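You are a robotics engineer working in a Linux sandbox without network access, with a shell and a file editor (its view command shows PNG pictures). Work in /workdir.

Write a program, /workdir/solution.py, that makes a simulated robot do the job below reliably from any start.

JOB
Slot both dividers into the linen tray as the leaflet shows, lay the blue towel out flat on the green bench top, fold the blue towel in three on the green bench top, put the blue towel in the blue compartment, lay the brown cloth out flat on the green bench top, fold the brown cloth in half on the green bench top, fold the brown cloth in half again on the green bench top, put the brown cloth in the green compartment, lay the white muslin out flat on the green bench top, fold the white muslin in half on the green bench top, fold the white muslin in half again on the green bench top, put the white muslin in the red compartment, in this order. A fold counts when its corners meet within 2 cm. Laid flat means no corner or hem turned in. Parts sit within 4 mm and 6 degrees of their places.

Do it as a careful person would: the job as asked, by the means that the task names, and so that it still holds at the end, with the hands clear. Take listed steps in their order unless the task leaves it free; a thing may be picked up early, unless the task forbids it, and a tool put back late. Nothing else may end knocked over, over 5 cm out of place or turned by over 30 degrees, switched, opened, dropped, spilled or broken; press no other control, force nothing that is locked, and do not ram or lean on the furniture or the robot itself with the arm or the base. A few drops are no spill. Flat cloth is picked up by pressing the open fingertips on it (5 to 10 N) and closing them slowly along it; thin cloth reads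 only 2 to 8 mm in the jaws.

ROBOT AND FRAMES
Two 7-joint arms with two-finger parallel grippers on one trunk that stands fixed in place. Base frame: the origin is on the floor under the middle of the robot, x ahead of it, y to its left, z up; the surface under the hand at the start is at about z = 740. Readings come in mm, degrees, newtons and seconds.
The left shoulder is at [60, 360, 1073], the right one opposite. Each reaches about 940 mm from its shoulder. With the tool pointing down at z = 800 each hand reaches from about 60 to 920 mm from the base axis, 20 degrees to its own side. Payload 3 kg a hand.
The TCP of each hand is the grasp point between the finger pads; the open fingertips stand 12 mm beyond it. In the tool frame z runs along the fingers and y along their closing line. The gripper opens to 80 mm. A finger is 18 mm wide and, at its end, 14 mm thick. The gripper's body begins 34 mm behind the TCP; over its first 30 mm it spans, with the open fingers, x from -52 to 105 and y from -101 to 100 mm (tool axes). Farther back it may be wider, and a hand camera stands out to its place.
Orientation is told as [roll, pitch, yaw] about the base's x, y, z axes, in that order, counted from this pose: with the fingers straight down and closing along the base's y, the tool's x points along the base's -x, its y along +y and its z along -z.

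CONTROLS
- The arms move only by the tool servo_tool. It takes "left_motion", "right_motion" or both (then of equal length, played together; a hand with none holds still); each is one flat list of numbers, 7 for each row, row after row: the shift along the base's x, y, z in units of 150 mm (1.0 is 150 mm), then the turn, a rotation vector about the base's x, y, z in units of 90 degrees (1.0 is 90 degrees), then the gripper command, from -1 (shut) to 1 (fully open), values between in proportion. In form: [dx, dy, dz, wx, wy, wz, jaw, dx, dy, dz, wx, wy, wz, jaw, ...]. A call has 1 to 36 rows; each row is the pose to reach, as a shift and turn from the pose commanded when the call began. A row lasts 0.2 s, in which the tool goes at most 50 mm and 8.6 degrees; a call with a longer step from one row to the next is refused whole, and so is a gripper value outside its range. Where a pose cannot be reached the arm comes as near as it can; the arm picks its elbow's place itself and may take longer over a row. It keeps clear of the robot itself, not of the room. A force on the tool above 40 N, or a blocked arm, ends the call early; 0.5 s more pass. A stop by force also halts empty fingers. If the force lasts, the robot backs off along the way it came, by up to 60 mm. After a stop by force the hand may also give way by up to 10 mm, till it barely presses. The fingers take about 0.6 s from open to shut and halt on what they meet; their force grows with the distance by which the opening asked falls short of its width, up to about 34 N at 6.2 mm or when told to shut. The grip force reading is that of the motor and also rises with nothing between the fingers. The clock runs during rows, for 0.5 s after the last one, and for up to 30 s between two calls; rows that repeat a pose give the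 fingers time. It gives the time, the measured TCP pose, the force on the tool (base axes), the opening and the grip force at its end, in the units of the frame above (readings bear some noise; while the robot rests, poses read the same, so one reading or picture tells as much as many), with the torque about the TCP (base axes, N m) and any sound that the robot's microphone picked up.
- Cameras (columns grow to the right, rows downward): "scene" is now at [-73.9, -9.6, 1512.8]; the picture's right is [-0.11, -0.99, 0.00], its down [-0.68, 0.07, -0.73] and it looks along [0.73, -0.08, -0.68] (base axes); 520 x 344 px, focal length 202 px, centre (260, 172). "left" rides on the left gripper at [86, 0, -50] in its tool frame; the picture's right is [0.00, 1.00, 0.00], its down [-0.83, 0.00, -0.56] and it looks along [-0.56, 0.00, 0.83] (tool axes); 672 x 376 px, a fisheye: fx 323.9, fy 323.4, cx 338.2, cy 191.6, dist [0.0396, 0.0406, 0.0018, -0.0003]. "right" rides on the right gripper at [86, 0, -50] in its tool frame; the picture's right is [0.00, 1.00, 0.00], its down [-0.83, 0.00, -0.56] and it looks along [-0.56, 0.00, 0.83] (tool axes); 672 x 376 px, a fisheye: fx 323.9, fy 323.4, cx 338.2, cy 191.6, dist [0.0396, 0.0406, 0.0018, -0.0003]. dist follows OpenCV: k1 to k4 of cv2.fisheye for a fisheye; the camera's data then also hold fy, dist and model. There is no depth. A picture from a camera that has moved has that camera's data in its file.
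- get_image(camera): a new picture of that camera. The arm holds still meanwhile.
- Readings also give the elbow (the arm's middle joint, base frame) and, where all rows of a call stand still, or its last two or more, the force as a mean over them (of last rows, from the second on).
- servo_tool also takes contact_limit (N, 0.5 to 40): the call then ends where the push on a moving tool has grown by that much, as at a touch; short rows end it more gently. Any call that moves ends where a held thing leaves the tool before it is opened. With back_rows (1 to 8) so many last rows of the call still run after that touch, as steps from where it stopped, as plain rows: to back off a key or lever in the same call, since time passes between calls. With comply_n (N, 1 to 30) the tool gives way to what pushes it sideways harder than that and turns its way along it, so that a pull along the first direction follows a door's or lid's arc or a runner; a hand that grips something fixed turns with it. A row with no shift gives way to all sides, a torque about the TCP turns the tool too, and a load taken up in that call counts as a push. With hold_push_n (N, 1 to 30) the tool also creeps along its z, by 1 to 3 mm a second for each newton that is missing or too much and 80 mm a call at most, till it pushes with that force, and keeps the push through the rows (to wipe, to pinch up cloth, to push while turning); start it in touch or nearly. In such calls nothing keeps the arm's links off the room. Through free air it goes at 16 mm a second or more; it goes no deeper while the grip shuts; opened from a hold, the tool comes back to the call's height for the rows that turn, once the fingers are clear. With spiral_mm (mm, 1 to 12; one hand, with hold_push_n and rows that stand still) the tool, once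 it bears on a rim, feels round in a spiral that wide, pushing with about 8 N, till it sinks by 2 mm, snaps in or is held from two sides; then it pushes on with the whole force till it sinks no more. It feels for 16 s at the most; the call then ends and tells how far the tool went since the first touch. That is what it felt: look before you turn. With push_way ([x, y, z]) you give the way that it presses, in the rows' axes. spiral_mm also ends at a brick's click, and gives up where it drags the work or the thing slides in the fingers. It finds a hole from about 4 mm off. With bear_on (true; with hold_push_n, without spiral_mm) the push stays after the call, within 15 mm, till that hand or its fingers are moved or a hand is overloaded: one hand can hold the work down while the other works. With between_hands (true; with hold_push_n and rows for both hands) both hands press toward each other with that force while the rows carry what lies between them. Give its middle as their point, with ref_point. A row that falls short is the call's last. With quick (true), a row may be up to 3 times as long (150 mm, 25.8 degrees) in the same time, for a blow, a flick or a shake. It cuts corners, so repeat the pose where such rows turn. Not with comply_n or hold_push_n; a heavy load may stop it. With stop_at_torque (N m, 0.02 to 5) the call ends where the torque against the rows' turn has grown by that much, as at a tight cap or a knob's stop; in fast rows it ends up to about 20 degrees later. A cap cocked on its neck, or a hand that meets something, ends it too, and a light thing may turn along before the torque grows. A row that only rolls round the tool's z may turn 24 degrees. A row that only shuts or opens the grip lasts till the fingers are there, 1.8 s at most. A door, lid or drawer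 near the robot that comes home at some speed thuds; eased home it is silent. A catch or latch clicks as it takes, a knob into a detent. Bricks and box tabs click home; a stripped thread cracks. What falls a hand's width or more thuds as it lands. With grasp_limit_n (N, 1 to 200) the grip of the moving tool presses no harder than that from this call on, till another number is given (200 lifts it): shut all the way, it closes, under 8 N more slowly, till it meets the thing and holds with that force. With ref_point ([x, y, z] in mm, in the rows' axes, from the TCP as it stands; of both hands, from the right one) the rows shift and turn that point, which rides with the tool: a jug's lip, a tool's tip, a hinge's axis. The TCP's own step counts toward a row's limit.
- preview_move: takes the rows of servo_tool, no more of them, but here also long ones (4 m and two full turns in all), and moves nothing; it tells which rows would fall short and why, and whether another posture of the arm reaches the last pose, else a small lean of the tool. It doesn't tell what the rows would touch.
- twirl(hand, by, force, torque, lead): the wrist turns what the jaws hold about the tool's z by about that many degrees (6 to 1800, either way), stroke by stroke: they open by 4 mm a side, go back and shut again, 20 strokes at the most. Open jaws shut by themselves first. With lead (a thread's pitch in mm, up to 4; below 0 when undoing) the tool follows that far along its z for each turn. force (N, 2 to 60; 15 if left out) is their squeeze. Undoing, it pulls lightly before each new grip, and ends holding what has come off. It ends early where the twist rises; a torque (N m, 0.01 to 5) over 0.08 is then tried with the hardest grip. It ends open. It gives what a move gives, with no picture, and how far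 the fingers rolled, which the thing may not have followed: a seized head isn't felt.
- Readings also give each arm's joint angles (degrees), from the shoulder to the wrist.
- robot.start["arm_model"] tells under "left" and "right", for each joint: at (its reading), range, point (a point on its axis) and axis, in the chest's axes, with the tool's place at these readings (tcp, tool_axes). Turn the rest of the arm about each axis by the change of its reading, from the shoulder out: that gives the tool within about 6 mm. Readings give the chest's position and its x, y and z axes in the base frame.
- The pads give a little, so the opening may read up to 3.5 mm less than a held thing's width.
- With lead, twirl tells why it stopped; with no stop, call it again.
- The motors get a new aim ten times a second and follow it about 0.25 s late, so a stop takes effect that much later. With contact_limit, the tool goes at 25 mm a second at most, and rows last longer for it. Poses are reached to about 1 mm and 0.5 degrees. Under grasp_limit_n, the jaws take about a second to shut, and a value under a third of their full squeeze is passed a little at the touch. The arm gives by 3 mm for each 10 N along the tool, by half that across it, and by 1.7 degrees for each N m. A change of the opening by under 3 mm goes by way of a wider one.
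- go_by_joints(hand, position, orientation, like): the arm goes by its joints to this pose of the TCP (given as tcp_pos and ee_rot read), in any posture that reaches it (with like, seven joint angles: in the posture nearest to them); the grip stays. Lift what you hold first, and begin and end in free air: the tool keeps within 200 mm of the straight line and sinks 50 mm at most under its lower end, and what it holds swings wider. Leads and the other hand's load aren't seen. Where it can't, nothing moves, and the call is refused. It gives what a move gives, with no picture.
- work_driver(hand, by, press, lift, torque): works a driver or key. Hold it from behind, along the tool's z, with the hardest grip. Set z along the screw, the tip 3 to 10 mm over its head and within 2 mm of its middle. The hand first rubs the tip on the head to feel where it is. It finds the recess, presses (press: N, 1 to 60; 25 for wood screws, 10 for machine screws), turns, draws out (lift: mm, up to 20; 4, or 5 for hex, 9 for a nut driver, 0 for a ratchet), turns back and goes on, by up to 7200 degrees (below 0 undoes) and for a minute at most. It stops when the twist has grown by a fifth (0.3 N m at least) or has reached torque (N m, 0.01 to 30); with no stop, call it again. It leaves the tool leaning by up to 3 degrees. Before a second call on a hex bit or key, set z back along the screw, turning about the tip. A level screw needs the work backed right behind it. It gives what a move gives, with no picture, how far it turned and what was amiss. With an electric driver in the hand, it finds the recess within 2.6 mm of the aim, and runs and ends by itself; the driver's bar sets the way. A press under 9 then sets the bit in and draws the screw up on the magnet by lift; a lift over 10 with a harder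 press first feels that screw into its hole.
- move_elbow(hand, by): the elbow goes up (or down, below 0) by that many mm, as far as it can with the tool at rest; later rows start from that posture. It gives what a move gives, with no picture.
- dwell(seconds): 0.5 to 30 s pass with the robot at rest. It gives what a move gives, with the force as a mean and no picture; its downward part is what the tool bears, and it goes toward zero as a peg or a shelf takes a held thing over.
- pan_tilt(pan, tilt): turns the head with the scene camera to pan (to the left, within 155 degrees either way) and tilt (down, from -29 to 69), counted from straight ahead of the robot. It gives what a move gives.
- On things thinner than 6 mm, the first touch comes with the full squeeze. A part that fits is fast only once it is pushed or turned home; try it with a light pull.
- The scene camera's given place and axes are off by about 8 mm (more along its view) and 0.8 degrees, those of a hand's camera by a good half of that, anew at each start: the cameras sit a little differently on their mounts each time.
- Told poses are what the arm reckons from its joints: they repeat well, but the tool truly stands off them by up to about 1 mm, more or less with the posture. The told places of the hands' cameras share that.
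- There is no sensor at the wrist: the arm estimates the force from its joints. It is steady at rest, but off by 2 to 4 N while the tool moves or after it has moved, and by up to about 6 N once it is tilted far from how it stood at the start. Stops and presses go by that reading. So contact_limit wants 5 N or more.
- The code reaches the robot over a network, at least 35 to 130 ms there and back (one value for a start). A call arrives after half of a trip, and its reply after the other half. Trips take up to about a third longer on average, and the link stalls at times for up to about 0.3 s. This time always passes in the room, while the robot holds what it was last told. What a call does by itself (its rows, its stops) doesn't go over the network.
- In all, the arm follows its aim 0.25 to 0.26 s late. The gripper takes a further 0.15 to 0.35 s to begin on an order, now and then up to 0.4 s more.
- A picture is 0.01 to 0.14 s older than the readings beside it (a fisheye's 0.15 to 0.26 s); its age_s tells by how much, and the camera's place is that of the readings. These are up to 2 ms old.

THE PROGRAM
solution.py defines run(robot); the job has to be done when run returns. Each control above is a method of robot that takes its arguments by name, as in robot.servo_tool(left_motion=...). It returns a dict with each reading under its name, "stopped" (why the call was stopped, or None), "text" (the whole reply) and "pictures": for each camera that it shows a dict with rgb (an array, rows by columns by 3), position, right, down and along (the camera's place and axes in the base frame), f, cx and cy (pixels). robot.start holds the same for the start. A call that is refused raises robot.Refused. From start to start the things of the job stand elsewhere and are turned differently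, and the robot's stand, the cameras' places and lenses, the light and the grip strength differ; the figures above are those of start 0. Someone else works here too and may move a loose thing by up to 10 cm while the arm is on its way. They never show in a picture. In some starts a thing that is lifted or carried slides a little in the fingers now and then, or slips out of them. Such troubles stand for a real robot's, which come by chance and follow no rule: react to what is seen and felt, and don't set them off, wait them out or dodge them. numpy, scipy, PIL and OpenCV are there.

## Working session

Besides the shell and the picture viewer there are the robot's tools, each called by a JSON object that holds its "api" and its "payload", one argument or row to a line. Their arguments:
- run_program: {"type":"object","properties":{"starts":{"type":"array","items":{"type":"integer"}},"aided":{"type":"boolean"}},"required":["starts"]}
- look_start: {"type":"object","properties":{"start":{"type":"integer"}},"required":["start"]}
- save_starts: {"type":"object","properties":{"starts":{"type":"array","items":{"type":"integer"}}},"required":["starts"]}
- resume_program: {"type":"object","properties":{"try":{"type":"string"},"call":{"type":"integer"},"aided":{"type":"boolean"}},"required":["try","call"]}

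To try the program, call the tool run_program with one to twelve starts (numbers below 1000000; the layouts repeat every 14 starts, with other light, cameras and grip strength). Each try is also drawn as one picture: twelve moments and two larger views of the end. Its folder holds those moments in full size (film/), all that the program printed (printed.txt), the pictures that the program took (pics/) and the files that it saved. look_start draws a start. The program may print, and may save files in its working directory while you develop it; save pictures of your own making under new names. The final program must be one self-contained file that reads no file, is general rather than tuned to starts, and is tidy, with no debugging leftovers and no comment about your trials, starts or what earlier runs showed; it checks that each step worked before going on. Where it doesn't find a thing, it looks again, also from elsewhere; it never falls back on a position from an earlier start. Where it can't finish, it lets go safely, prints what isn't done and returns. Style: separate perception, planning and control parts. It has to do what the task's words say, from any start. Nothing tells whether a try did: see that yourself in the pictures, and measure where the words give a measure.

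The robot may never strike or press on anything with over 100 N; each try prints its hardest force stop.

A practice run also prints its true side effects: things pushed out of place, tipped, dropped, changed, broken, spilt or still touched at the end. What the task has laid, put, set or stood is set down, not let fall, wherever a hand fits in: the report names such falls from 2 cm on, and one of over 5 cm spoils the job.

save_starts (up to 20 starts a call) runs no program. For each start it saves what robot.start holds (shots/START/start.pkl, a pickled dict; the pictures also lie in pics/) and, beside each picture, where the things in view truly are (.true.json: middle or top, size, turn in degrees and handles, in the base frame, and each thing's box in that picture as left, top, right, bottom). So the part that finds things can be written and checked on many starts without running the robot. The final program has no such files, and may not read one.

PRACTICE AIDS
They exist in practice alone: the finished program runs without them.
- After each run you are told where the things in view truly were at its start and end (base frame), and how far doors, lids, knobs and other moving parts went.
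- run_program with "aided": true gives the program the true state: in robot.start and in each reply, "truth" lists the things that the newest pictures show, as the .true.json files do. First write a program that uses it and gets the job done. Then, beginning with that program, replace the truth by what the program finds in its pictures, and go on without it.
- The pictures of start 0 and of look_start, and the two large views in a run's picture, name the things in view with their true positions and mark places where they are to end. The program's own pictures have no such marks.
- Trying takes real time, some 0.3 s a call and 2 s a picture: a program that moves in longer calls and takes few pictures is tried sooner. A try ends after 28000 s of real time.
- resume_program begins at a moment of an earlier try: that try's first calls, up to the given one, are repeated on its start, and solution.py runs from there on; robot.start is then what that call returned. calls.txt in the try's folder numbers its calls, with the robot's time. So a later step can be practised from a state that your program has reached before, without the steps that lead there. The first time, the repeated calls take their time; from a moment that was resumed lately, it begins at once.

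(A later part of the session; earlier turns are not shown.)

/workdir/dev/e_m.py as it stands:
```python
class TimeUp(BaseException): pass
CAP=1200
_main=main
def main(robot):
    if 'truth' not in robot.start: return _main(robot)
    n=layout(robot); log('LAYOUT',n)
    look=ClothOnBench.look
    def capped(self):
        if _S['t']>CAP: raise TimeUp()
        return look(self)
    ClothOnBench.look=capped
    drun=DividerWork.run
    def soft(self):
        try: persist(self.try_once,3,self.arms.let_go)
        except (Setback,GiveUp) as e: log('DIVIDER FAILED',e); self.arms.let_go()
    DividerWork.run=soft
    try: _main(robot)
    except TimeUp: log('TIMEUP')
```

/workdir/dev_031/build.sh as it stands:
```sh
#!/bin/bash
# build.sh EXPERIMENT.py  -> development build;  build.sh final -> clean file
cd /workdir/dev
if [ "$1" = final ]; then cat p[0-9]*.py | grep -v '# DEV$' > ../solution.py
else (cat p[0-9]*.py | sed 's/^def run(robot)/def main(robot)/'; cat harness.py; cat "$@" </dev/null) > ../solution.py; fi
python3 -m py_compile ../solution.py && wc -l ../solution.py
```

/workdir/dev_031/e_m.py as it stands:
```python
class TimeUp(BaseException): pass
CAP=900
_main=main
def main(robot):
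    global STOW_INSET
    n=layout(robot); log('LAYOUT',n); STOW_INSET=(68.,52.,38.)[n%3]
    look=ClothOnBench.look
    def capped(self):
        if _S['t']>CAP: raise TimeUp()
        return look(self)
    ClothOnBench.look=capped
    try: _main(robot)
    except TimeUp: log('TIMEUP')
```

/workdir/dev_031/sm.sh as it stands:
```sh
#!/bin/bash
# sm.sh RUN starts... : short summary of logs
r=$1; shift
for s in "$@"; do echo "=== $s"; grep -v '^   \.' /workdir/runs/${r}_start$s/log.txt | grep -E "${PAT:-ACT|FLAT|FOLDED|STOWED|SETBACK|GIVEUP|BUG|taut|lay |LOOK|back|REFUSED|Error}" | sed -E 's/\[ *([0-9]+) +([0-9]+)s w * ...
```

{"api": "run_program", "payload": {
  "starts": [15,18,21,23,28,29,31,32,34,37,38,40],
  "aided": true
}}

```text
start 15: the program ran to its end; ended at 158 s after 94 calls; force stops 0; side effects: none; picture: runs/034_start15/film.png
truly, at the start (base frame, mm): long divider middle [767.0, -244.0, 761.0], turned -93.0 degrees; short divider middle [872.0, -72.0, 761.0], turned -10.0 degrees; blue towel middle [721.0, -78.0, 759.0], its own corners [[780.0, 25.0, 743.0], [694.0, -36.0, 741.0], [650.0, -92.0, 775.0], [830.0, -178.0, 741.0]], 29% lying open; blue compartment top [756.0, -566.0, 746.0], turned -90.0 degrees; brown cloth middle [740.0, 169.0, 757.0], its own corners [[821.0, 200.0, 741.0], [735.0, 267.0, 767.0], [635.0, 155.0, 741.0], [835.0, 87.0, 742.0]], 38% lying open; green compartment top [847.0, -383.0, 746.0], turned -90.0 degrees; white muslin middle [725.0, 428.0, 755.0], its own corners [[781.0, 446.0, 741.0], [722.0, 487.0, 752.0], [581.0, 422.0, 741.0], [795.0, 344.0, 741.0]], 37% lying open; red compartment top [664.0, -383.0, 746.0], turned -90.0 degrees; linen tray middle [756.0, -475.0, 760.0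], turned -90.0 degrees; gift box left lid wing middle [634.0, 46.0, 581.0], turned to 0.0 degrees (shut 90.0, open 0.0); gift box left front ear middle [623.0, -259.0, 581.0], turned to -0.0 degrees (shut 90.0, open 0.0)
truly, at the end (base frame, mm): long divider middle [770.0, -482.0, 767.0], turned -90.0 degrees; short divider middle [770.0, -389.0, 767.0], turned 0.0 degrees; blue towel middle [721.0, -78.0, 759.0], its own corners [[780.0, 25.0, 743.0], [694.0, -36.0, 741.0], [650.0, -92.0, 775.0], [830.0, -178.0, 741.0]], 29% lying open; green bench top top [913.0, -95.0, 740.0], turned -90.0 degrees; blue compartment top [771.0, -573.0, 746.0], turned -90.0 degrees; brown cloth middle [740.0, 169.0, 757.0], its own corners [[821.0, 200.0, 741.0], [735.0, 267.0, 767.0], [635.0, 155.0, 741.0], [835.0, 87.0, 742.0]], 38% lying open; green compartment top [862.0, -389.0, 746.0], turned -90.0 degrees; white muslin middle [725.0, 428.0, 755.0], its own corners [[781.0, 446.0, 741.0], [722.0, 487.0, 752.0], [581.0, 422.0, 741.0], [795.0, 344.0, 741.0]], 37% lying open; red compartment top [679.0, -390.0, 746.0], turned -90.0 degrees; linen tray middle [770.0, -481.0, 760.0], turned -90.0 degrees
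truly, parts that move: gift box left lid wing turns from 90 (shut) to 0 (open) degrees: 0 at the start, 0 to 0 on the way, 0 at the end; gift box left front ear turns from 90 (shut) to 0 (open) degrees: -0 at the start, -0 to -0 on the way, -0 at the end; gift box left side turns from 90 (shut) to 0 (open) degrees: 0 at the start, 0 to 0 on the way, 0 at the end; gift box left back ear turns from 90 (shut) to 0 (open) degrees: 0 at the start, 0 to 0 on the way, 0 at the end
The dividers are in their slots, and the three cloths lie folded in their compartments.

start 18: the program ran to its end; ended at 93 s after 58 calls; force stops 0; side effects: none; picture: runs/034_start18/film.png
truly, at the start (base frame, mm): long divider middle [781.0, -344.0, 761.0], turned -96.0 degrees; short divider middle [909.0, -158.0, 761.0], turned 16.0 degrees; blue towel middle [677.0, -174.0, 758.0], its own corners [[745.0, -74.0, 741.0], [649.0, -130.0, 741.0], [614.0, -191.0, 782.0], [779.0, -253.0, 741.0]], 27% lying open; green bench top top [913.0, -195.0, 740.0], turned -90.0 degrees; blue compartment top [756.0, -666.0, 746.0], turned -90.0 degrees; brown cloth middle [820.0, 72.0, 756.0], its own corners [[867.0, 102.0, 741.0], [813.0, 166.0, 772.0], [714.0, 77.0, 741.0], [894.0, -38.0, 742.0]], 35% lying open; green compartment top [847.0, -483.0, 746.0], turned -90.0 degrees; white muslin middle [707.0, 315.0, 755.0], its own corners [[767.0, 330.0, 741.0], [709.0, 364.0, 742.0], [562.0, 316.0, 741.0], [773.0, 213.0, 741.0]], 40% lying open; red compartment top [664.0, -483.0, 746.0], turned -90.0 degrees
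truly, at the end (base frame, mm): long divider middle [760.0, -577.0, 767.0], turned -90.0 degrees; short divider middle [760.0, -484.0, 767.0], turned 0.0 degrees; blue towel middle [677.0, -174.0, 758.0], its own corners [[745.0, -74.0, 741.0], [649.0, -130.0, 741.0], [614.0, -191.0, 782.0], [779.0, -253.0, 741.0]], 27% lying open; green bench top top [913.0, -195.0, 740.0], turned -90.0 degrees; blue compartment top [759.0, -668.0, 746.0], turned -90.0 degrees; brown cloth middle [820.0, 72.0, 756.0], its own corners [[867.0, 102.0, 741.0], [813.0, 166.0, 772.0], [714.0, 77.0, 741.0], [894.0, -38.0, 742.0]], 35% lying open; green compartment top [851.0, -485.0, 746.0], turned -90.0 degrees; white muslin middle [707.0, 315.0, 755.0], its own corners [[767.0, 330.0, 741.0], [709.0, 364.0, 742.0], [562.0, 316.0, 741.0], [773.0, 213.0, 741.0]], 40% lying open; red compartment top [668.0, -485.0, 746.0], turned -90.0 degrees; linen tray middle [759.0, -577.0, 760.0], turned -90.0 degrees
truly, parts that move: gift box left front ear turns from 90 (shut) to 0 (open) degrees: -0 at the start, -0 to -0 on the way, -0 at the end; gift box left side turns from 90 (shut) to 0 (open) degrees: 0 at the start, 0 to 0 on the way, 0 at the end; gift box left back ear turns from 90 (shut) to 0 (open) degrees: 0 at the start, 0 to 0 on the way, 0 at the end; gift box left lid wing turns from 90 (shut) to 0 (open) degrees: 0 at the start, 0 to 0 on the way, 0 at the end
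The dividers are in their slots, and the three cloths lie folded in their compartments.

start 21: the program ran to its end; ended at 96 s after 58 calls; force stops 0; side effects: none; picture: runs/034_start21/film.png
truly, at the start (base frame, mm): long divider middle [721.0, -338.0, 761.0], turned -92.0 degrees; short divider middle [899.0, -173.0, 761.0], turned 18.0 degrees; blue towel middle [694.0, -177.0, 758.0], its own corners [[747.0, -75.0, 741.0], [673.0, -130.0, 741.0], [632.0, -197.0, 789.0], [798.0, -273.0, 741.0]], 28% lying open; green bench top top [913.0, -195.0, 740.0], turned -90.0 degrees; blue compartment top [756.0, -666.0, 746.0], turned -90.0 degrees; brown cloth middle [807.0, 51.0, 755.0], its own corners [[875.0, 88.0, 741.0], [774.0, 151.0, 767.0], [690.0, 49.0, 741.0], [888.0, -59.0, 742.0]], 38% lying open; green compartment top [847.0, -483.0, 746.0], turned -90.0 degrees; white muslin middle [721.0, 315.0, 758.0], its own corners [[797.0, 335.0, 741.0], [732.0, 373.0, 747.0], [614.0, 317.0, 741.0], [781.0, 210.0, 741.0]], 31% lying open; red compartment top [664.0, -483.0, 746.0], turned -90.0 degrees
truly, at the end (base frame, mm): long divider middle [761.0, -580.0, 767.0], turned -90.0 degrees; short divider middle [760.0, -487.0, 767.0], turned 0.0 degrees; blue towel middle [694.0, -177.0, 758.0], its own corners [[747.0, -75.0, 741.0], [673.0, -130.0, 741.0], [632.0, -197.0, 789.0], [798.0, -273.0, 741.0]], 28% lying open; green bench top top [913.0, -195.0, 740.0], turned -90.0 degrees; blue compartment top [761.0, -671.0, 746.0], turned -90.0 degrees; brown cloth middle [807.0, 51.0, 755.0], its own corners [[875.0, 88.0, 741.0], [774.0, 151.0, 767.0], [690.0, 49.0, 741.0], [888.0, -59.0, 742.0]], 38% lying open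; green compartment top [852.0, -487.0, 746.0], turned -90.0 degrees; white muslin middle [721.0, 315.0, 758.0], its own corners [[797.0, 335.0, 741.0], [732.0, 373.0, 747.0], [614.0, 317.0, 741.0], [781.0, 210.0, 741.0]], 31% lying open; red compartment top [669.0, -488.0, 746.0], turned -90.0 degrees; linen tray middle [761.0, -579.0, 760.0], turned -90.0 degrees
truly, parts that move: gift box left front ear turns from 90 (shut) to 0 (open) degrees: -0 at the start, -0 to -0 on the way, -0 at the end; gift box left side turns from 90 (shut) to 0 (open) degrees: 0 at the start, 0 to 0 on the way, 0 at the end; gift box left back ear turns from 90 (shut) to 0 (open) degrees: 0 at the start, 0 to 0 on the way, 0 at the end; gift box left lid wing turns from 90 (shut) to 0 (open) degrees: 0 at the start, 0 to 0 on the way, 0 at the end
The dividers are in their slots, and the three cloths lie folded in their compartments.

start 23: the program ran to its end; ended at 95 s after 58 calls; force stops 0; side effects: none; picture: runs/034_start23/film.png
truly, at the start (base frame, mm): long divider middle [749.0, -235.0, 761.0], turned -92.0 degrees; short divider middle [856.0, -101.0, 761.0], turned -23.0 degrees; blue towel middle [726.0, -78.0, 758.0], its own corners [[799.0, 28.0, 749.0], [699.0, -31.0, 741.0], [679.0, -116.0, 788.0], [784.0, -156.0, 741.0]], 29% lying open; blue compartment top [756.0, -566.0, 746.0], turned -90.0 degrees; brown cloth middle [770.0, 180.0, 758.0], its own corners [[854.0, 245.0, 745.0], [758.0, 256.0, 773.0], [723.0, 196.0, 741.0], [852.0, 79.0, 741.0]], 31% lying open; green compartment top [847.0, -383.0, 746.0], turned -90.0 degrees; white muslin middle [719.0, 424.0, 755.0], its own corners [[772.0, 436.0, 741.0], [704.0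, 466.0, 752.0], [572.0, 409.0, 744.0], [797.0, 357.0, 741.0]], 37% lying open; red compartment top [664.0, -383.0, 746.0], turned -90.0 degrees; gift box left lid wing middle [634.0, 46.0, 581.0], turned to 0.0 degrees (shut 90.0, open 0.0)
truly, at the end (base frame, mm): long divider middle [759.0, -477.0, 767.0], turned -90.0 degrees; short divider middle [760.0, -384.0, 767.0], turned 0.0 degrees; blue towel middle [726.0, -78.0, 758.0], its own corners [[799.0, 28.0, 749.0], [699.0, -31.0, 741.0], [679.0, -116.0, 788.0], [784.0, -156.0, 741.0]], 29% lying open; green bench top top [913.0, -95.0, 740.0], turned -90.0 degrees; blue compartment top [760.0, -568.0, 746.0], turned -90.0 degrees; brown cloth middle [770.0, 180.0, 758.0], its own corners [[854.0, 245.0, 745.0], [758.0, 256.0, 773.0], [723.0, 196.0, 741.0], [852.0, 79.0, 741.0]], 31% lying open; green compartment top [851.0, -385.0, 746.0], turned -90.0 degrees; white muslin middle [719.0, 424.0, 755.0], its own corners [[772.0, 436.0, 741.0], [704.0, 466.0, 752.0], [572.0, 409.0, 744.0], [797.0, 357.0, 741.0]], 37% lying open; red compartment top [668.0, -385.0, 746.0], turned -90.0 degrees; linen tray middle [760.0, -476.0, 760.0], turned -90.0 degrees
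truly, parts that move: gift box left lid wing turns from 90 (shut) to 0 (open) degrees: 0 at the start, 0 to 0 on the way, 0 at the end; gift box left front ear turns from 90 (shut) to 0 (open) degrees: -0 at the start, -0 to -0 on the way, -0 at the end; gift box left side turns from 90 (shut) to 0 (open) degrees: 0 at the start, 0 to 0 on the way, 0 at the end; gift box left back ear turns from 90 (shut) to 0 (open) degrees: 0 at the start, 0 to 0 on the way, 0 at the end
The dividers are in their slots, and the three cloths lie folded in their compartments.

start 28: the program ran to its end; ended at 94 s after 58 calls; force stops 0; side effects: none; picture: runs/034_start28/film.png
truly, at the start (base frame, mm): long divider middle [783.0, -336.0, 761.0], turned -92.0 degrees; short divider middle [917.0, -207.0, 761.0], turned 4.0 degrees; blue towel middle [682.0, -182.0, 758.0], its own corners [[754.0, -91.0, 752.0], [655.0, -137.0, 741.0], [665.0, -208.0, 794.0], [711.0, -249.0, 741.0]], 24% lying open; green bench top top [913.0, -195.0, 740.0], turned -90.0 degrees; blue compartment top [756.0, -666.0, 746.0], turned -90.0 degrees; brown cloth middle [751.0, 73.0, 757.0], its own corners [[823.0, 69.0, 741.0], [734.0, 164.0, 767.0], [641.0, 83.0, 741.0], [829.0, -28.0, 741.0]], 35% lying open; green compartment top [847.0, -483.0, 746.0], turned -90.0 degrees; white muslin middle [728.0, 319.0, 756.0], its own corners [[786.0, 326.0, 741.0], [716.0, 360.0, 741.0], [587.0, 330.0, 741.0], [787.0, 220.0, 741.0]], 38% lying open; red compartment top [664.0, -483.0, 746.0], turned -90.0 degrees
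truly, at the end (base frame, mm): long divider middle [758.0, -579.0, 767.0], turned -90.0 degrees; short divider middle [759.0, -487.0, 767.0], turned -1.0 degrees; blue towel middle [682.0, -182.0, 758.0], its own corners [[754.0, -91.0, 752.0], [655.0, -137.0, 741.0], [665.0, -208.0, 794.0], [711.0, -249.0, 741.0]], 24% lying open; green bench top top [913.0, -195.0, 740.0], turned -90.0 degrees; blue compartment top [759.0, -670.0, 746.0], turned -90.0 degrees; brown cloth middle [751.0, 73.0, 757.0], its own corners [[823.0, 69.0, 741.0], [734.0, 164.0, 767.0], [641.0, 83.0, 741.0], [829.0, -28.0, 741.0]], 35% lying open; green compartment top [851.0, -487.0, 746.0], turned -90.0 degrees; white muslin middle [728.0, 319.0, 756.0], its own corners [[786.0, 326.0, 741.0], [716.0, 360.0, 741.0], [587.0, 330.0, 741.0], [787.0, 220.0, 741.0]], 38% lying open; red compartment top [668.0, -487.0, 746.0], turned -90.0 degrees; linen tray middle [759.0, -579.0, 760.0], turned -90.0 degrees
truly, parts that move: gift box left front ear turns from 90 (shut) to 0 (open) degrees: -0 at the start, -0 to -0 on the way, -0 at the end; gift box left side turns from 90 (shut) to 0 (open) degrees: 0 at the start, 0 to 0 on the way, 0 at the end; gift box left back ear turns from 90 (shut) to 0 (open) degrees: 0 at the start, 0 to 0 on the way, 0 at the end; gift box left lid wing turns from 90 (shut) to 0 (open) degrees: 0 at the start, 0 to 0 on the way, 0 at the end
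The dividers are in their slots, and the three cloths lie folded in their compartments.

start 29: the program ran to its end; ended at 94 s after 58 calls; force stops 0; side effects: none; picture: runs/034_start29/film.png
truly, at the start (base frame, mm): long divider middle [767.0, -244.0, 761.0], turned -93.0 degrees; short divider middle [872.0, -72.0, 761.0], turned -10.0 degrees; blue towel middle [721.0, -78.0, 759.0], its own corners [[780.0, 25.0, 743.0], [694.0, -36.0, 741.0], [650.0, -92.0, 775.0], [830.0, -178.0, 741.0]], 29% lying open; blue compartment top [756.0, -566.0, 746.0], turned -90.0 degrees; brown cloth middle [740.0, 169.0, 757.0], its own corners [[821.0, 200.0, 741.0], [735.0, 267.0, 767.0], [635.0, 155.0, 741.0], [835.0, 87.0, 742.0]], 38% lying open; green compartment top [847.0, -383.0, 746.0], turned -90.0 degrees; white muslin middle [725.0, 428.0, 755.0], its own corners [[781.0, 446.0, 741.0], [722.0, 487.0, 752.0], [581.0, 422.0, 741.0], [795.0, 344.0, 741.0]], 37% lying open; red compartment top [664.0, -383.0, 746.0], turned -90.0 degrees; linen tray middle [756.0, -475.0, 760.0], turned -90.0 degrees
truly, at the end (base frame, mm): long divider middle [761.0, -481.0, 767.0], turned -90.0 degrees; short divider middle [761.0, -388.0, 767.0], turned 0.0 degrees; blue towel middle [721.0, -78.0, 759.0], its own corners [[780.0, 25.0, 743.0], [694.0, -36.0, 741.0], [650.0, -92.0, 775.0], [830.0, -178.0, 741.0]], 29% lying open; green bench top top [913.0, -95.0, 740.0], turned -90.0 degrees; blue compartment top [761.0, -572.0, 746.0], turned -90.0 degrees; brown cloth middle [740.0, 169.0, 757.0], its own corners [[821.0, 200.0, 741.0], [735.0, 267.0, 767.0], [635.0, 155.0, 741.0], [835.0, 87.0, 742.0]], 38% lying open; green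 compartment top [853.0, -389.0, 746.0], turned -90.0 degrees; white muslin middle [725.0, 428.0, 755.0], its own corners [[781.0, 446.0, 741.0], [722.0, 487.0, 752.0], [581.0, 422.0, 741.0], [795.0, 344.0, 741.0]], 37% lying open; red compartment top [670.0, -389.0, 746.0], turned -90.0 degrees; linen tray middle [761.0, -481.0, 760.0], turned -90.0 degrees
truly, parts that move: gift box left front ear turns from 90 (shut) to 0 (open) degrees: -0 at the start, -0 to -0 on the way, -0 at the end; gift box left side turns from 90 (shut) to 0 (open) degrees: 0 at the start, 0 to 0 on the way, 0 at the end; gift box left back ear turns from 90 (shut) to 0 (open) degrees: 0 at the start, 0 to 0 on the way, 0 at the end; gift box left lid wing turns from 90 (shut) to 0 (open) degrees: 0 at the start, 0 to 0 on the way, 0 at the end
The dividers are in their slots, and the three cloths lie folded in their compartments.

start 31: the program ran to its end; ended at 95 s after 58 calls; force stops 0; side effects: none; picture: runs/034_start31/film.png
truly, at the start (base frame, mm): long divider middle [763.0, -334.0, 761.0], turned -87.0 degrees; short divider middle [890.0, -216.0, 761.0], turned 27.0 degrees; blue towel middle [686.0, -165.0, 759.0], its own corners [[763.0, -83.0, 742.0], [663.0, -123.0, 741.0], [628.0, -143.0, 768.0], [775.0, -251.0, 741.0]], 24% lying open; blue compartment top [756.0, -666.0, 746.0], turned -90.0 degrees; brown cloth middle [796.0, 91.0, 755.0], its own corners [[876.0, 143.0, 741.0], [755.0, 180.0, 768.0], [690.0, 69.0, 741.0], [893.0, -3.0, 742.0]], 38% lying open; green compartment top [847.0, -483.0, 746.0], turned -90.0 degrees; white muslin middle [714.0, 287.0, 755.0], its own corners [[792.0, 309.0, 741.0], [724.0, 347.0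, 749.0], [572.0, 301.0, 741.0], [772.0, 172.0, 741.0]], 40% lying open; red compartment top [664.0, -483.0, 746.0], turned -90.0 degrees; linen tray middle [756.0, -575.0, 760.0], turned -90.0 degrees; gift box left lid wing middle [634.0, -54.0, 581.0], turned to 0.0 degrees (shut 90.0, open 0.0)
truly, at the end (base frame, mm): long divider middle [761.0, -579.0, 767.0], turned -90.0 degrees; short divider middle [760.0, -487.0, 767.0], turned 0.0 degrees; blue towel middle [686.0, -165.0, 759.0], its own corners [[763.0, -83.0, 742.0], [663.0, -123.0, 741.0], [628.0, -143.0, 768.0], [775.0, -251.0, 741.0]], 24% lying open; green bench top top [913.0, -195.0, 740.0], turned -90.0 degrees; blue compartment top [760.0, -670.0, 746.0], turned -90.0 degrees; brown cloth middle [796.0, 91.0, 755.0], its own corners [[876.0, 143.0, 741.0], [755.0, 180.0, 768.0], [690.0, 69.0, 741.0], [893.0, -3.0, 742.0]], 38% lying open; green compartment top [851.0, -487.0, 746.0], turned -90.0 degrees; white muslin middle [714.0, 287.0, 755.0], its own corners [[792.0, 309.0, 741.0], [724.0, 347.0, 749.0], [572.0, 301.0, 741.0], [772.0, 172.0, 741.0]], 40% lying open; red compartment top [668.0, -488.0, 746.0], turned -90.0 degrees; linen tray middle [760.0, -579.0, 760.0], turned -90.0 degrees
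truly, parts that move: gift box left lid wing turns from 90 (shut) to 0 (open) degrees: 0 at the start, 0 to 0 on the way, 0 at the end; gift box left front ear turns from 90 (shut) to 0 (open) degrees: -0 at the start, -0 to -0 on the way, -0 at the end; gift box left side turns from 90 (shut) to 0 (open) degrees: 0 at the start, 0 to 0 on the way, 0 at the end; gift box left back ear turns from 90 (shut) to 0 (open) degrees: 0 at the start, 0 to 0 on the way, 0 at the end
The dividers are in their slots, and the three cloths lie folded in their compartments.

start 32: the program ran to its end; ended at 184 s after 99 calls; force stops 0; side effects: none; picture: runs/034_start32/film.png
truly, at the start (base frame, mm): long divider middle [781.0, -344.0, 761.0], turned -96.0 degrees; short divider middle [909.0, -158.0, 761.0], turned 16.0 degrees; blue towel middle [677.0, -174.0, 758.0], its own corners [[745.0, -74.0, 741.0], [649.0, -130.0, 741.0], [614.0, -191.0, 782.0], [779.0, -253.0, 741.0]], 27% lying open; green bench top top [913.0, -195.0, 740.0], turned -90.0 degrees; blue compartment top [756.0, -666.0, 746.0], turned -90.0 degrees; brown cloth middle [820.0, 72.0, 756.0], its own corners [[867.0, 102.0, 741.0], [813.0, 166.0, 772.0], [714.0, 77.0, 741.0], [894.0, -38.0, 742.0]], 35% lying open; green compartment top [847.0, -483.0, 746.0], turned -90.0 degrees; white muslin middle [707.0, 315.0, 755.0], its own corners [[767.0, 330.0, 741.0], [709.0, 364.0, 742.0], [562.0, 316.0, 741.0], [773.0, 213.0, 741.0]], 40% lying open; red compartment top [664.0, -483.0, 746.0], turned -90.0 degrees
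truly, at the end (base frame, mm): long divider middle [766.0, -587.0, 767.0], turned -90.0 degrees; short divider middle [765.0, -495.0, 767.0], turned 0.0 degrees; blue towel middle [677.0, -174.0, 758.0], its own corners [[745.0, -74.0, 741.0], [649.0, -130.0, 741.0], [614.0, -191.0, 782.0], [779.0, -253.0, 741.0]], 27% lying open; green bench top top [913.0, -195.0, 740.0], turned -90.0 degrees; blue compartment top [767.0, -678.0, 746.0], turned -90.0 degrees; brown cloth middle [820.0, 72.0, 756.0], its own corners [[867.0, 102.0, 741.0], [813.0, 166.0, 772.0], [714.0, 77.0, 741.0], [894.0, -38.0, 742.0]], 35% lying open; green compartment top [857.0, -495.0, 746.0], turned -90.0 degrees; white muslin middle [707.0, 315.0, 755.0], its own corners [[767.0, 330.0, 741.0], [709.0, 364.0, 742.0], [562.0, 316.0, 741.0], [773.0, 213.0, 741.0]], 40% lying open; red compartment top [674.0, -496.0, 746.0], turned -90.0 degrees; linen tray middle [766.0, -587.0, 760.0], turned -90.0 degrees
truly, parts that move: gift box left front ear turns from 90 (shut) to 0 (open) degrees: -0 at the start, -0 to -0 on the way, -0 at the end; gift box left side turns from 90 (shut) to 0 (open) degrees: 0 at the start, 0 to 0 on the way, 0 at the end; gift box left back ear turns from 90 (shut) to 0 (open) degrees: 0 at the start, 0 to 0 on the way, 0 at the end; gift box left lid wing turns from 90 (shut) to 0 (open) degrees: 0 at the start, 0 to 0 on the way, 0 at the end
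The dividers are in their slots, and the three cloths lie folded in their compartments.

start 34: the program ran to its end; ended at 94 s after 58 calls; force stops 0; side effects: none; picture: runs/034_start34/film.png
truly, at the start (base frame, mm): long divider middle [764.0, -382.0, 761.0], turned -92.0 degrees; short divider middle [856.0, -245.0, 761.0], turned 2.0 degrees; blue towel middle [674.0, -221.0, 760.0], its own corners [[748.0, -128.0, 741.0], [649.0, -179.0, 741.0], [621.0, -246.0, 788.0], [773.0, -281.0, 741.0]], 25% lying open; blue compartment top [756.0, -716.0, 746.0], turned -90.0 degrees; brown cloth middle [731.0, 2.0, 755.0], its own corners [[795.0, 43.0, 741.0], [662.0, 82.0, 762.0], [634.0, 1.0, 741.0], [830.0, -86.0, 741.0]], 36% lying open; green compartment top [847.0, -533.0, 746.0], turned -90.0 degrees; white muslin middle [729.0, 286.0, 755.0], its own corners [[780.0, 300.0, 741.0], [715.0, 338.0, 741.0], [590.0, 276.0, 741.0], [794.0, 214.0, 741.0]], 31% lying open; red compartment top [664.0, -533.0, 746.0], turned -90.0 degrees; linen tray middle [756.0, -625.0, 760.0], turned -90.0 degrees; gift box left front ear middle [623.0, -409.0, 581.0], turned to -0.0 degrees (shut 90.0, open 0.0); gift box left side middle [623.0, -307.0, 581.0], turned to 0.0 degrees (shut 90.0, open 0.0)
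truly, at the end (base frame, mm): long divider middle [760.0, -628.0, 767.0], turned -90.0 degrees; short divider middle [759.0, -535.0, 767.0], turned 0.0 degrees; blue towel middle [674.0, -221.0, 760.0], its own corners [[748.0, -128.0, 741.0], [649.0, -179.0, 741.0], [621.0, -246.0, 788.0], [773.0, -281.0, 741.0]], 25% lying open; green bench top top [913.0, -245.0, 740.0], turned -90.0 degrees; blue compartment top [760.0, -719.0, 746.0], turned -90.0 degrees; brown cloth middle [731.0, 2.0, 755.0], its own corners [[795.0, 43.0, 741.0], [662.0, 82.0, 762.0], [634.0, 1.0, 741.0], [830.0, -86.0, 741.0]], 36% lying open; green compartment top [851.0, -536.0, 746.0], turned -90.0 degrees; white muslin middle [729.0, 286.0, 755.0], its own corners [[780.0, 300.0, 741.0], [715.0, 338.0, 741.0], [590.0, 276.0, 741.0], [794.0, 214.0, 741.0]], 31% lying open; red compartment top [668.0, -536.0, 746.0], turned -90.0 degrees; linen tray middle [759.0, -627.0, 760.0], turned -90.0 degrees; side plate middle [440.0, 845.0, 830.0], turned 0.0 degrees
truly, parts that move: gift box left front ear turns from 90 (shut) to 0 (open) degrees: -0 at the start, -0 to -0 on the way, -0 at the end; gift box left side turns from 90 (shut) to 0 (open) degrees: 0 at the start, 0 to 0 on the way, 0 at the end; gift box left back ear turns from 90 (shut) to 0 (open) degrees: 0 at the start, 0 to 0 on the way, 0 at the end; gift box left lid wing turns from 90 (shut) to 0 (open) degrees: 0 at the start, 0 to 0 on the way, 0 at the end
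The dividers are in their slots, and the three cloths lie folded in their compartments.

start 37: the program ran to its end; ended at 96 s after 58 calls; force stops 0; side effects: none; picture: runs/034_start37/film.png
truly, at the start (base frame, mm): long divider middle [749.0, -235.0, 761.0], turned -92.0 degrees; short divider middle [856.0, -101.0, 761.0], turned -23.0 degrees; blue towel middle [726.0, -78.0, 758.0], its own corners [[799.0, 28.0, 749.0], [699.0, -31.0, 741.0], [679.0, -116.0, 788.0], [784.0, -156.0, 741.0]], 29% lying open; blue compartment top [756.0, -566.0, 746.0], turned -90.0 degrees; brown cloth middle [770.0, 180.0, 758.0], its own corners [[854.0, 245.0, 745.0], [758.0, 256.0, 773.0], [723.0, 196.0, 741.0], [852.0, 79.0, 741.0]], 31% lying open; green compartment top [847.0, -383.0, 746.0], turned -90.0 degrees; white muslin middle [719.0, 424.0, 755.0], its own corners [[772.0, 436.0, 741.0], [704.0, 466.0, 752.0], [572.0, 409.0, 744.0], [797.0, 357.0, 741.0]], 37% lying open; red compartment top [664.0, -383.0, 746.0], turned -90.0 degrees; linen tray middle [756.0, -475.0, 760.0], turned -90.0 degrees; gift box left front ear middle [623.0, -259.0, 581.0], turned to -0.0 degrees (shut 90.0, open 0.0)
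truly, at the end (base frame, mm): long divider middle [758.0, -478.0, 767.0], turned -90.0 degrees; short divider middle [759.0, -386.0, 767.0], turned -1.0 degrees; blue towel middle [726.0, -78.0, 758.0], its own corners [[799.0, 28.0, 749.0], [699.0, -31.0, 741.0], [679.0, -116.0, 788.0], [784.0, -156.0, 741.0]], 29% lying open; green bench top top [913.0, -95.0, 740.0], turned -90.0 degrees; blue compartment top [759.0, -569.0, 746.0], turned -90.0 degrees; brown cloth middle [770.0, 180.0, 758.0], its own corners [[854.0, 245.0, 745.0], [758.0, 256.0, 773.0], [723.0, 196.0, 741.0], [852.0, 79.0, 741.0]], 31% lying open; green compartment top [851.0, -387.0, 746.0], turned -90.0 degrees; white muslin middle [719.0, 424.0, 755.0], its own corners [[772.0, 436.0, 741.0], [704.0, 466.0, 752.0], [572.0, 409.0, 744.0], [797.0, 357.0, 741.0]], 37% lying open; red compartment top [668.0, -386.0, 746.0], turned -90.0 degrees; linen tray middle [759.0, -478.0, 760.0], turned -90.0 degrees
truly, parts that move: gift box left front ear turns from 90 (shut) to 0 (open) degrees: -0 at the start, -0 to -0 on the way, -0 at the end; gift box left side turns from 90 (shut) to 0 (open) degrees: 0 at the start, 0 to 0 on the way, 0 at the end; gift box left back ear turns from 90 (shut) to 0 (open) degrees: 0 at the start, 0 to 0 on the way, 0 at the end; gift box left lid wing turns from 90 (shut) to 0 (open) degrees: 0 at the start, 0 to 0 on the way, 0 at the end
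The dividers are in their slots, and the three cloths lie folded in their compartments.

start 38: the program ran to its end; ended at 93 s after 58 calls; force stops 0; side effects: none; picture: runs/034_start38/film.png
truly, at the start (base frame, mm): long divider middle [739.0, -344.0, 761.0], turned -87.0 degrees; short divider middle [907.0, -209.0, 761.0], turned 9.0 degrees; blue towel middle [645.0, -164.0, 758.0], its own corners [[707.0, -63.0, 742.0], [617.0, -109.0, 741.0], [588.0, -194.0, 785.0], [688.0, -234.0, 741.0]], 26% lying open; green bench top top [913.0, -195.0, 740.0], turned -90.0 degrees; blue compartment top [756.0, -666.0, 746.0], turned -90.0 degrees; brown cloth middle [732.0, 77.0, 756.0], its own corners [[802.0, 107.0, 741.0], [715.0, 141.0, 772.0], [626.0, 65.0, 741.0], [825.0, -15.0, 742.0]], 34% lying open; green compartment top [847.0, -483.0, 746.0], turned -90.0 degrees; white muslin middle [708.0, 318.0, 756.0], its own corners [[767.0, 334.0, 741.0], [712.0, 359.0, 741.0], [592.0, 333.0, 742.0], [772.0, 222.0, 741.0]], 33% lying open; red compartment top [664.0, -483.0, 746.0], turned -90.0 degrees; linen tray middle [756.0, -575.0, 760.0], turned -90.0 degrees
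truly, at the end (base frame, mm): long divider middle [762.0, -579.0, 767.0], turned -90.0 degrees; short divider middle [761.0, -486.0, 767.0], turned 0.0 degrees; blue towel middle [645.0, -164.0, 758.0], its own corners [[707.0, -63.0, 742.0], [617.0, -109.0, 741.0], [588.0, -194.0, 785.0], [688.0, -234.0, 741.0]], 26% lying open; green bench top top [913.0, -195.0, 740.0], turned -90.0 degrees; blue compartment top [761.0, -670.0, 746.0], turned -90.0 degrees; brown cloth middle [732.0, 77.0, 756.0], its own corners [[802.0, 107.0, 741.0], [715.0, 141.0, 772.0], [626.0, 65.0, 741.0], [825.0, -15.0, 742.0]], 34% lying open; green compartment top [852.0, -487.0, 746.0], turned -90.0 degrees; white muslin middle [708.0, 318.0, 756.0], its own corners [[767.0, 334.0, 741.0], [712.0, 359.0, 741.0], [592.0, 333.0, 742.0], [772.0, 222.0, 741.0]], 33% lying open; red compartment top [669.0, -487.0, 746.0], turned -90.0 degrees; linen tray middle [761.0, -579.0, 760.0], turned -90.0 degrees
truly, parts that move: gift box left front ear turns from 90 (shut) to 0 (open) degrees: -0 at the start, -0 to -0 on the way, -0 at the end; gift box left side turns from 90 (shut) to 0 (open) degrees: 0 at the start, 0 to 0 on the way, 0 at the end; gift box left back ear turns from 90 (shut) to 0 (open) degrees: 0 at the start, 0 to 0 on the way, 0 at the end; gift box left lid wing turns from 90 (shut) to 0 (open) degrees: 0 at the start, 0 to 0 on the way, 0 at the end
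The dividers are in their slots, and the three cloths lie folded in their compartments.

start 40: the program ran to its end; ended at 95 s after 58 calls; force stops 0; side effects: none; picture: runs/034_start40/film.png
truly, at the start (base frame, mm): long divider middle [807.0, -381.0, 761.0], turned -91.0 degrees; short divider middle [849.0, -270.0, 761.0], turned -26.0 degrees; blue towel middle [694.0, -227.0, 758.0], its own corners [[747.0, -125.0, 741.0], [673.0, -180.0, 741.0], [632.0, -247.0, 789.0], [798.0, -323.0, 741.0]], 28% lying open; blue compartment top [756.0, -716.0, 746.0], turned -90.0 degrees; brown cloth middle [752.0, 8.0, 756.0], its own corners [[818.0, 45.0, 741.0], [727.0, 67.0, 776.0], [666.0, 28.0, 746.0], [854.0, -69.0, 741.0]], 33% lying open; green compartment top [847.0, -533.0, 746.0], turned -90.0 degrees; white muslin middle [714.0, 237.0, 755.0], its own corners [[792.0, 259.0, 741.0], [724.0, 297.0, 749.0], [572.0, 251.0, 741.0], [772.0, 122.0, 741.0]], 40% lying open; red compartment top [664.0, -533.0, 746.0], turned -90.0 degrees; linen tray middle [756.0, -625.0, 760.0], turned -90.0 degrees
truly, at the end (base frame, mm): long divider middle [759.0, -626.0, 767.0], turned -90.0 degrees; short divider middle [758.0, -534.0, 767.0], turned 0.0 degrees; blue towel middle [694.0, -227.0, 758.0], its own corners [[747.0, -125.0, 741.0], [673.0, -180.0, 741.0], [632.0, -247.0, 789.0], [798.0, -323.0, 741.0]], 28% lying open; green bench top top [913.0, -245.0, 740.0], turned -90.0 degrees; blue compartment top [759.0, -718.0, 746.0], turned -90.0 degrees; brown cloth middle [752.0, 8.0, 756.0], its own corners [[818.0, 45.0, 741.0], [727.0, 67.0, 776.0], [666.0, 28.0, 746.0], [854.0, -69.0, 741.0]], 33% lying open;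 green compartment top [850.0, -535.0, 746.0], turned -90.0 degrees; white muslin middle [714.0, 237.0, 755.0], its own corners [[792.0, 259.0, 741.0], [724.0, 297.0, 749.0], [572.0, 251.0, 741.0], [772.0, 122.0, 741.0]], 40% lying open; red compartment top [667.0, -535.0, 746.0], turned -90.0 degrees; linen tray middle [759.0, -627.0, 760.0], turned -90.0 degrees
truly, parts that move: gift box left front ear turns from 90 (shut) to 0 (open) degrees: -0 at the start, -0 to -0 on the way, -0 at the end; gift box left side turns from 90 (shut) to 0 (open) degrees: 0 at the start, 0 to 0 on the way, 0 at the end; gift box left back ear turns from 90 (shut) to 0 (open) degrees: 0 at the start, 0 to 0 on the way, 0 at the end; gift box left lid wing turns from 90 (shut) to 0 (open) degrees: 0 at the start, 0 to 0 on the way, 0 at the end
The dividers are in their slots, and the three cloths lie folded in their compartments.
```

```bash
cd /workdir; PAT="SETBACK|fine|entered|sunk|SEATED|rough" W=200 dev/sm.sh 034 15 32; dev/build.sh e_dev.py e_m.py
```

```text
=== 15
22 23s rough Frame(origin=([774, -246. ]), yaw=np.float64(-4.0))
26 28s fine None {'centre': [767, -244, 761], 'yaw': -93, 'tilt': 0}
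26 28s SETBACK the long divider is no longer where it was
29 31s rough Frame(origin=([771, -246. ]), yaw=np.float64(-4.0))
33 35s fine Frame(origin=([766, -244]), yaw=np.float64(-2.5513950364663276)) {'centre': [767, -244, 761], 'yaw': -93, 'tilt': 0}
39 55s entered [0 -0 0]
40 56s sunk [3 -0 19]
42 61s SETBACK the long divider did not find its slots
49 71s rough Frame(origin=([770., -249.]), yaw=np.float64(-2.0))
53 76s fine None {'centre': [766, -245, 761], 'yaw': -93, 'tilt': 0}
53 76s SETBACK the long divider is no longer where it was
58 83s rough Frame(origin=([770., -249.]), yaw=np.float64(-2.0))
62 88s fine Frame(origin=([765, -246]), yaw=np.float64(-2.6862219928990596)) {'centre': [766, -245, 761], 'yaw': -93, 'tilt': 0}
68 108s entered [0 -0 0. ]
69 109s sunk [3 -0 0]
74 116s SEATED {'centre': [769, -477, 767], 'yaw': -90, 'tilt': 0}
77 121s rough Frame(origin=([871. , -68]), yaw=np.float64(80.0))
81 126s fine Frame(origin=([871, -72]), yaw=np.float64(80.29704051038765)) {'centre': [872, -72, 761], 'yaw': -10, 'tilt': 0}
87 148s entered [0 -0 0. ]
88 150s sunk [0 -3. 0]
92 155s SEATED {'centre': [770, -389, 767], 'yaw': 0, 'tilt': 0}
=== 32
22 23s rough Frame(origin=([782. , -346]), yaw=np.float64(-6.0))
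26 28s fine Frame(origin=([780, -345]), yaw=np.float64(-5.675960168913154)) {'centre': [781, -344, 761], 'yaw': -96, 'tilt': 0}
32 48s entered [0 -0 1]
33 49s sunk [3 -1. 20]
35 54s SETBACK the long divider did not find its slots
42 64s rough Frame(origin=([778, -347]), yaw=np.float64(-6.0))
46 69s fine Frame(origin=([778, -344]), yaw=np.float64(-6.02342930453479)) {'centre': [780, -344, 761], 'yaw': -96, 'tilt': 0}
52 89s entered [0 0 0]
53 91s sunk [3 0 0. ]
58 98s SEATED {'centre': [767, -574, 767], 'yaw': -90, 'tilt': 0}
61 102s rough Frame(origin=([911., -165.]), yaw=np.float64(-74.0))
65 107s fine Frame(origin=([907, -157]), yaw=np.float64(-73.8242931953013)) {'centre': [909, -158, 761], 'yaw': 16, 'tilt': 0}
71 129s entered [-0 -1 0]
72 130s sunk [0 -3 21]
74 137s SETBACK the short divider did not find its slots
82 148s rough Frame(origin=([775, -349]), yaw=np.float64(-6.0))
86 153s fine Frame(origin=([779, -345]), yaw=np.float64(-5.625259196683983)) {'centre': [781, -345, 761], 'yaw': 84, 'tilt': 0}
92 174s entered [0 0. 0]
93 176s sunk [0 -2 0]
97 181s SEATED {'centre': [765, -495, 767], 'yaw': 0, 'tilt': 0}
2449 ../solution.py
```

```bash
cd /workdir; cp solution.py dev/solution_035.py
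```

```text
(no output)
```

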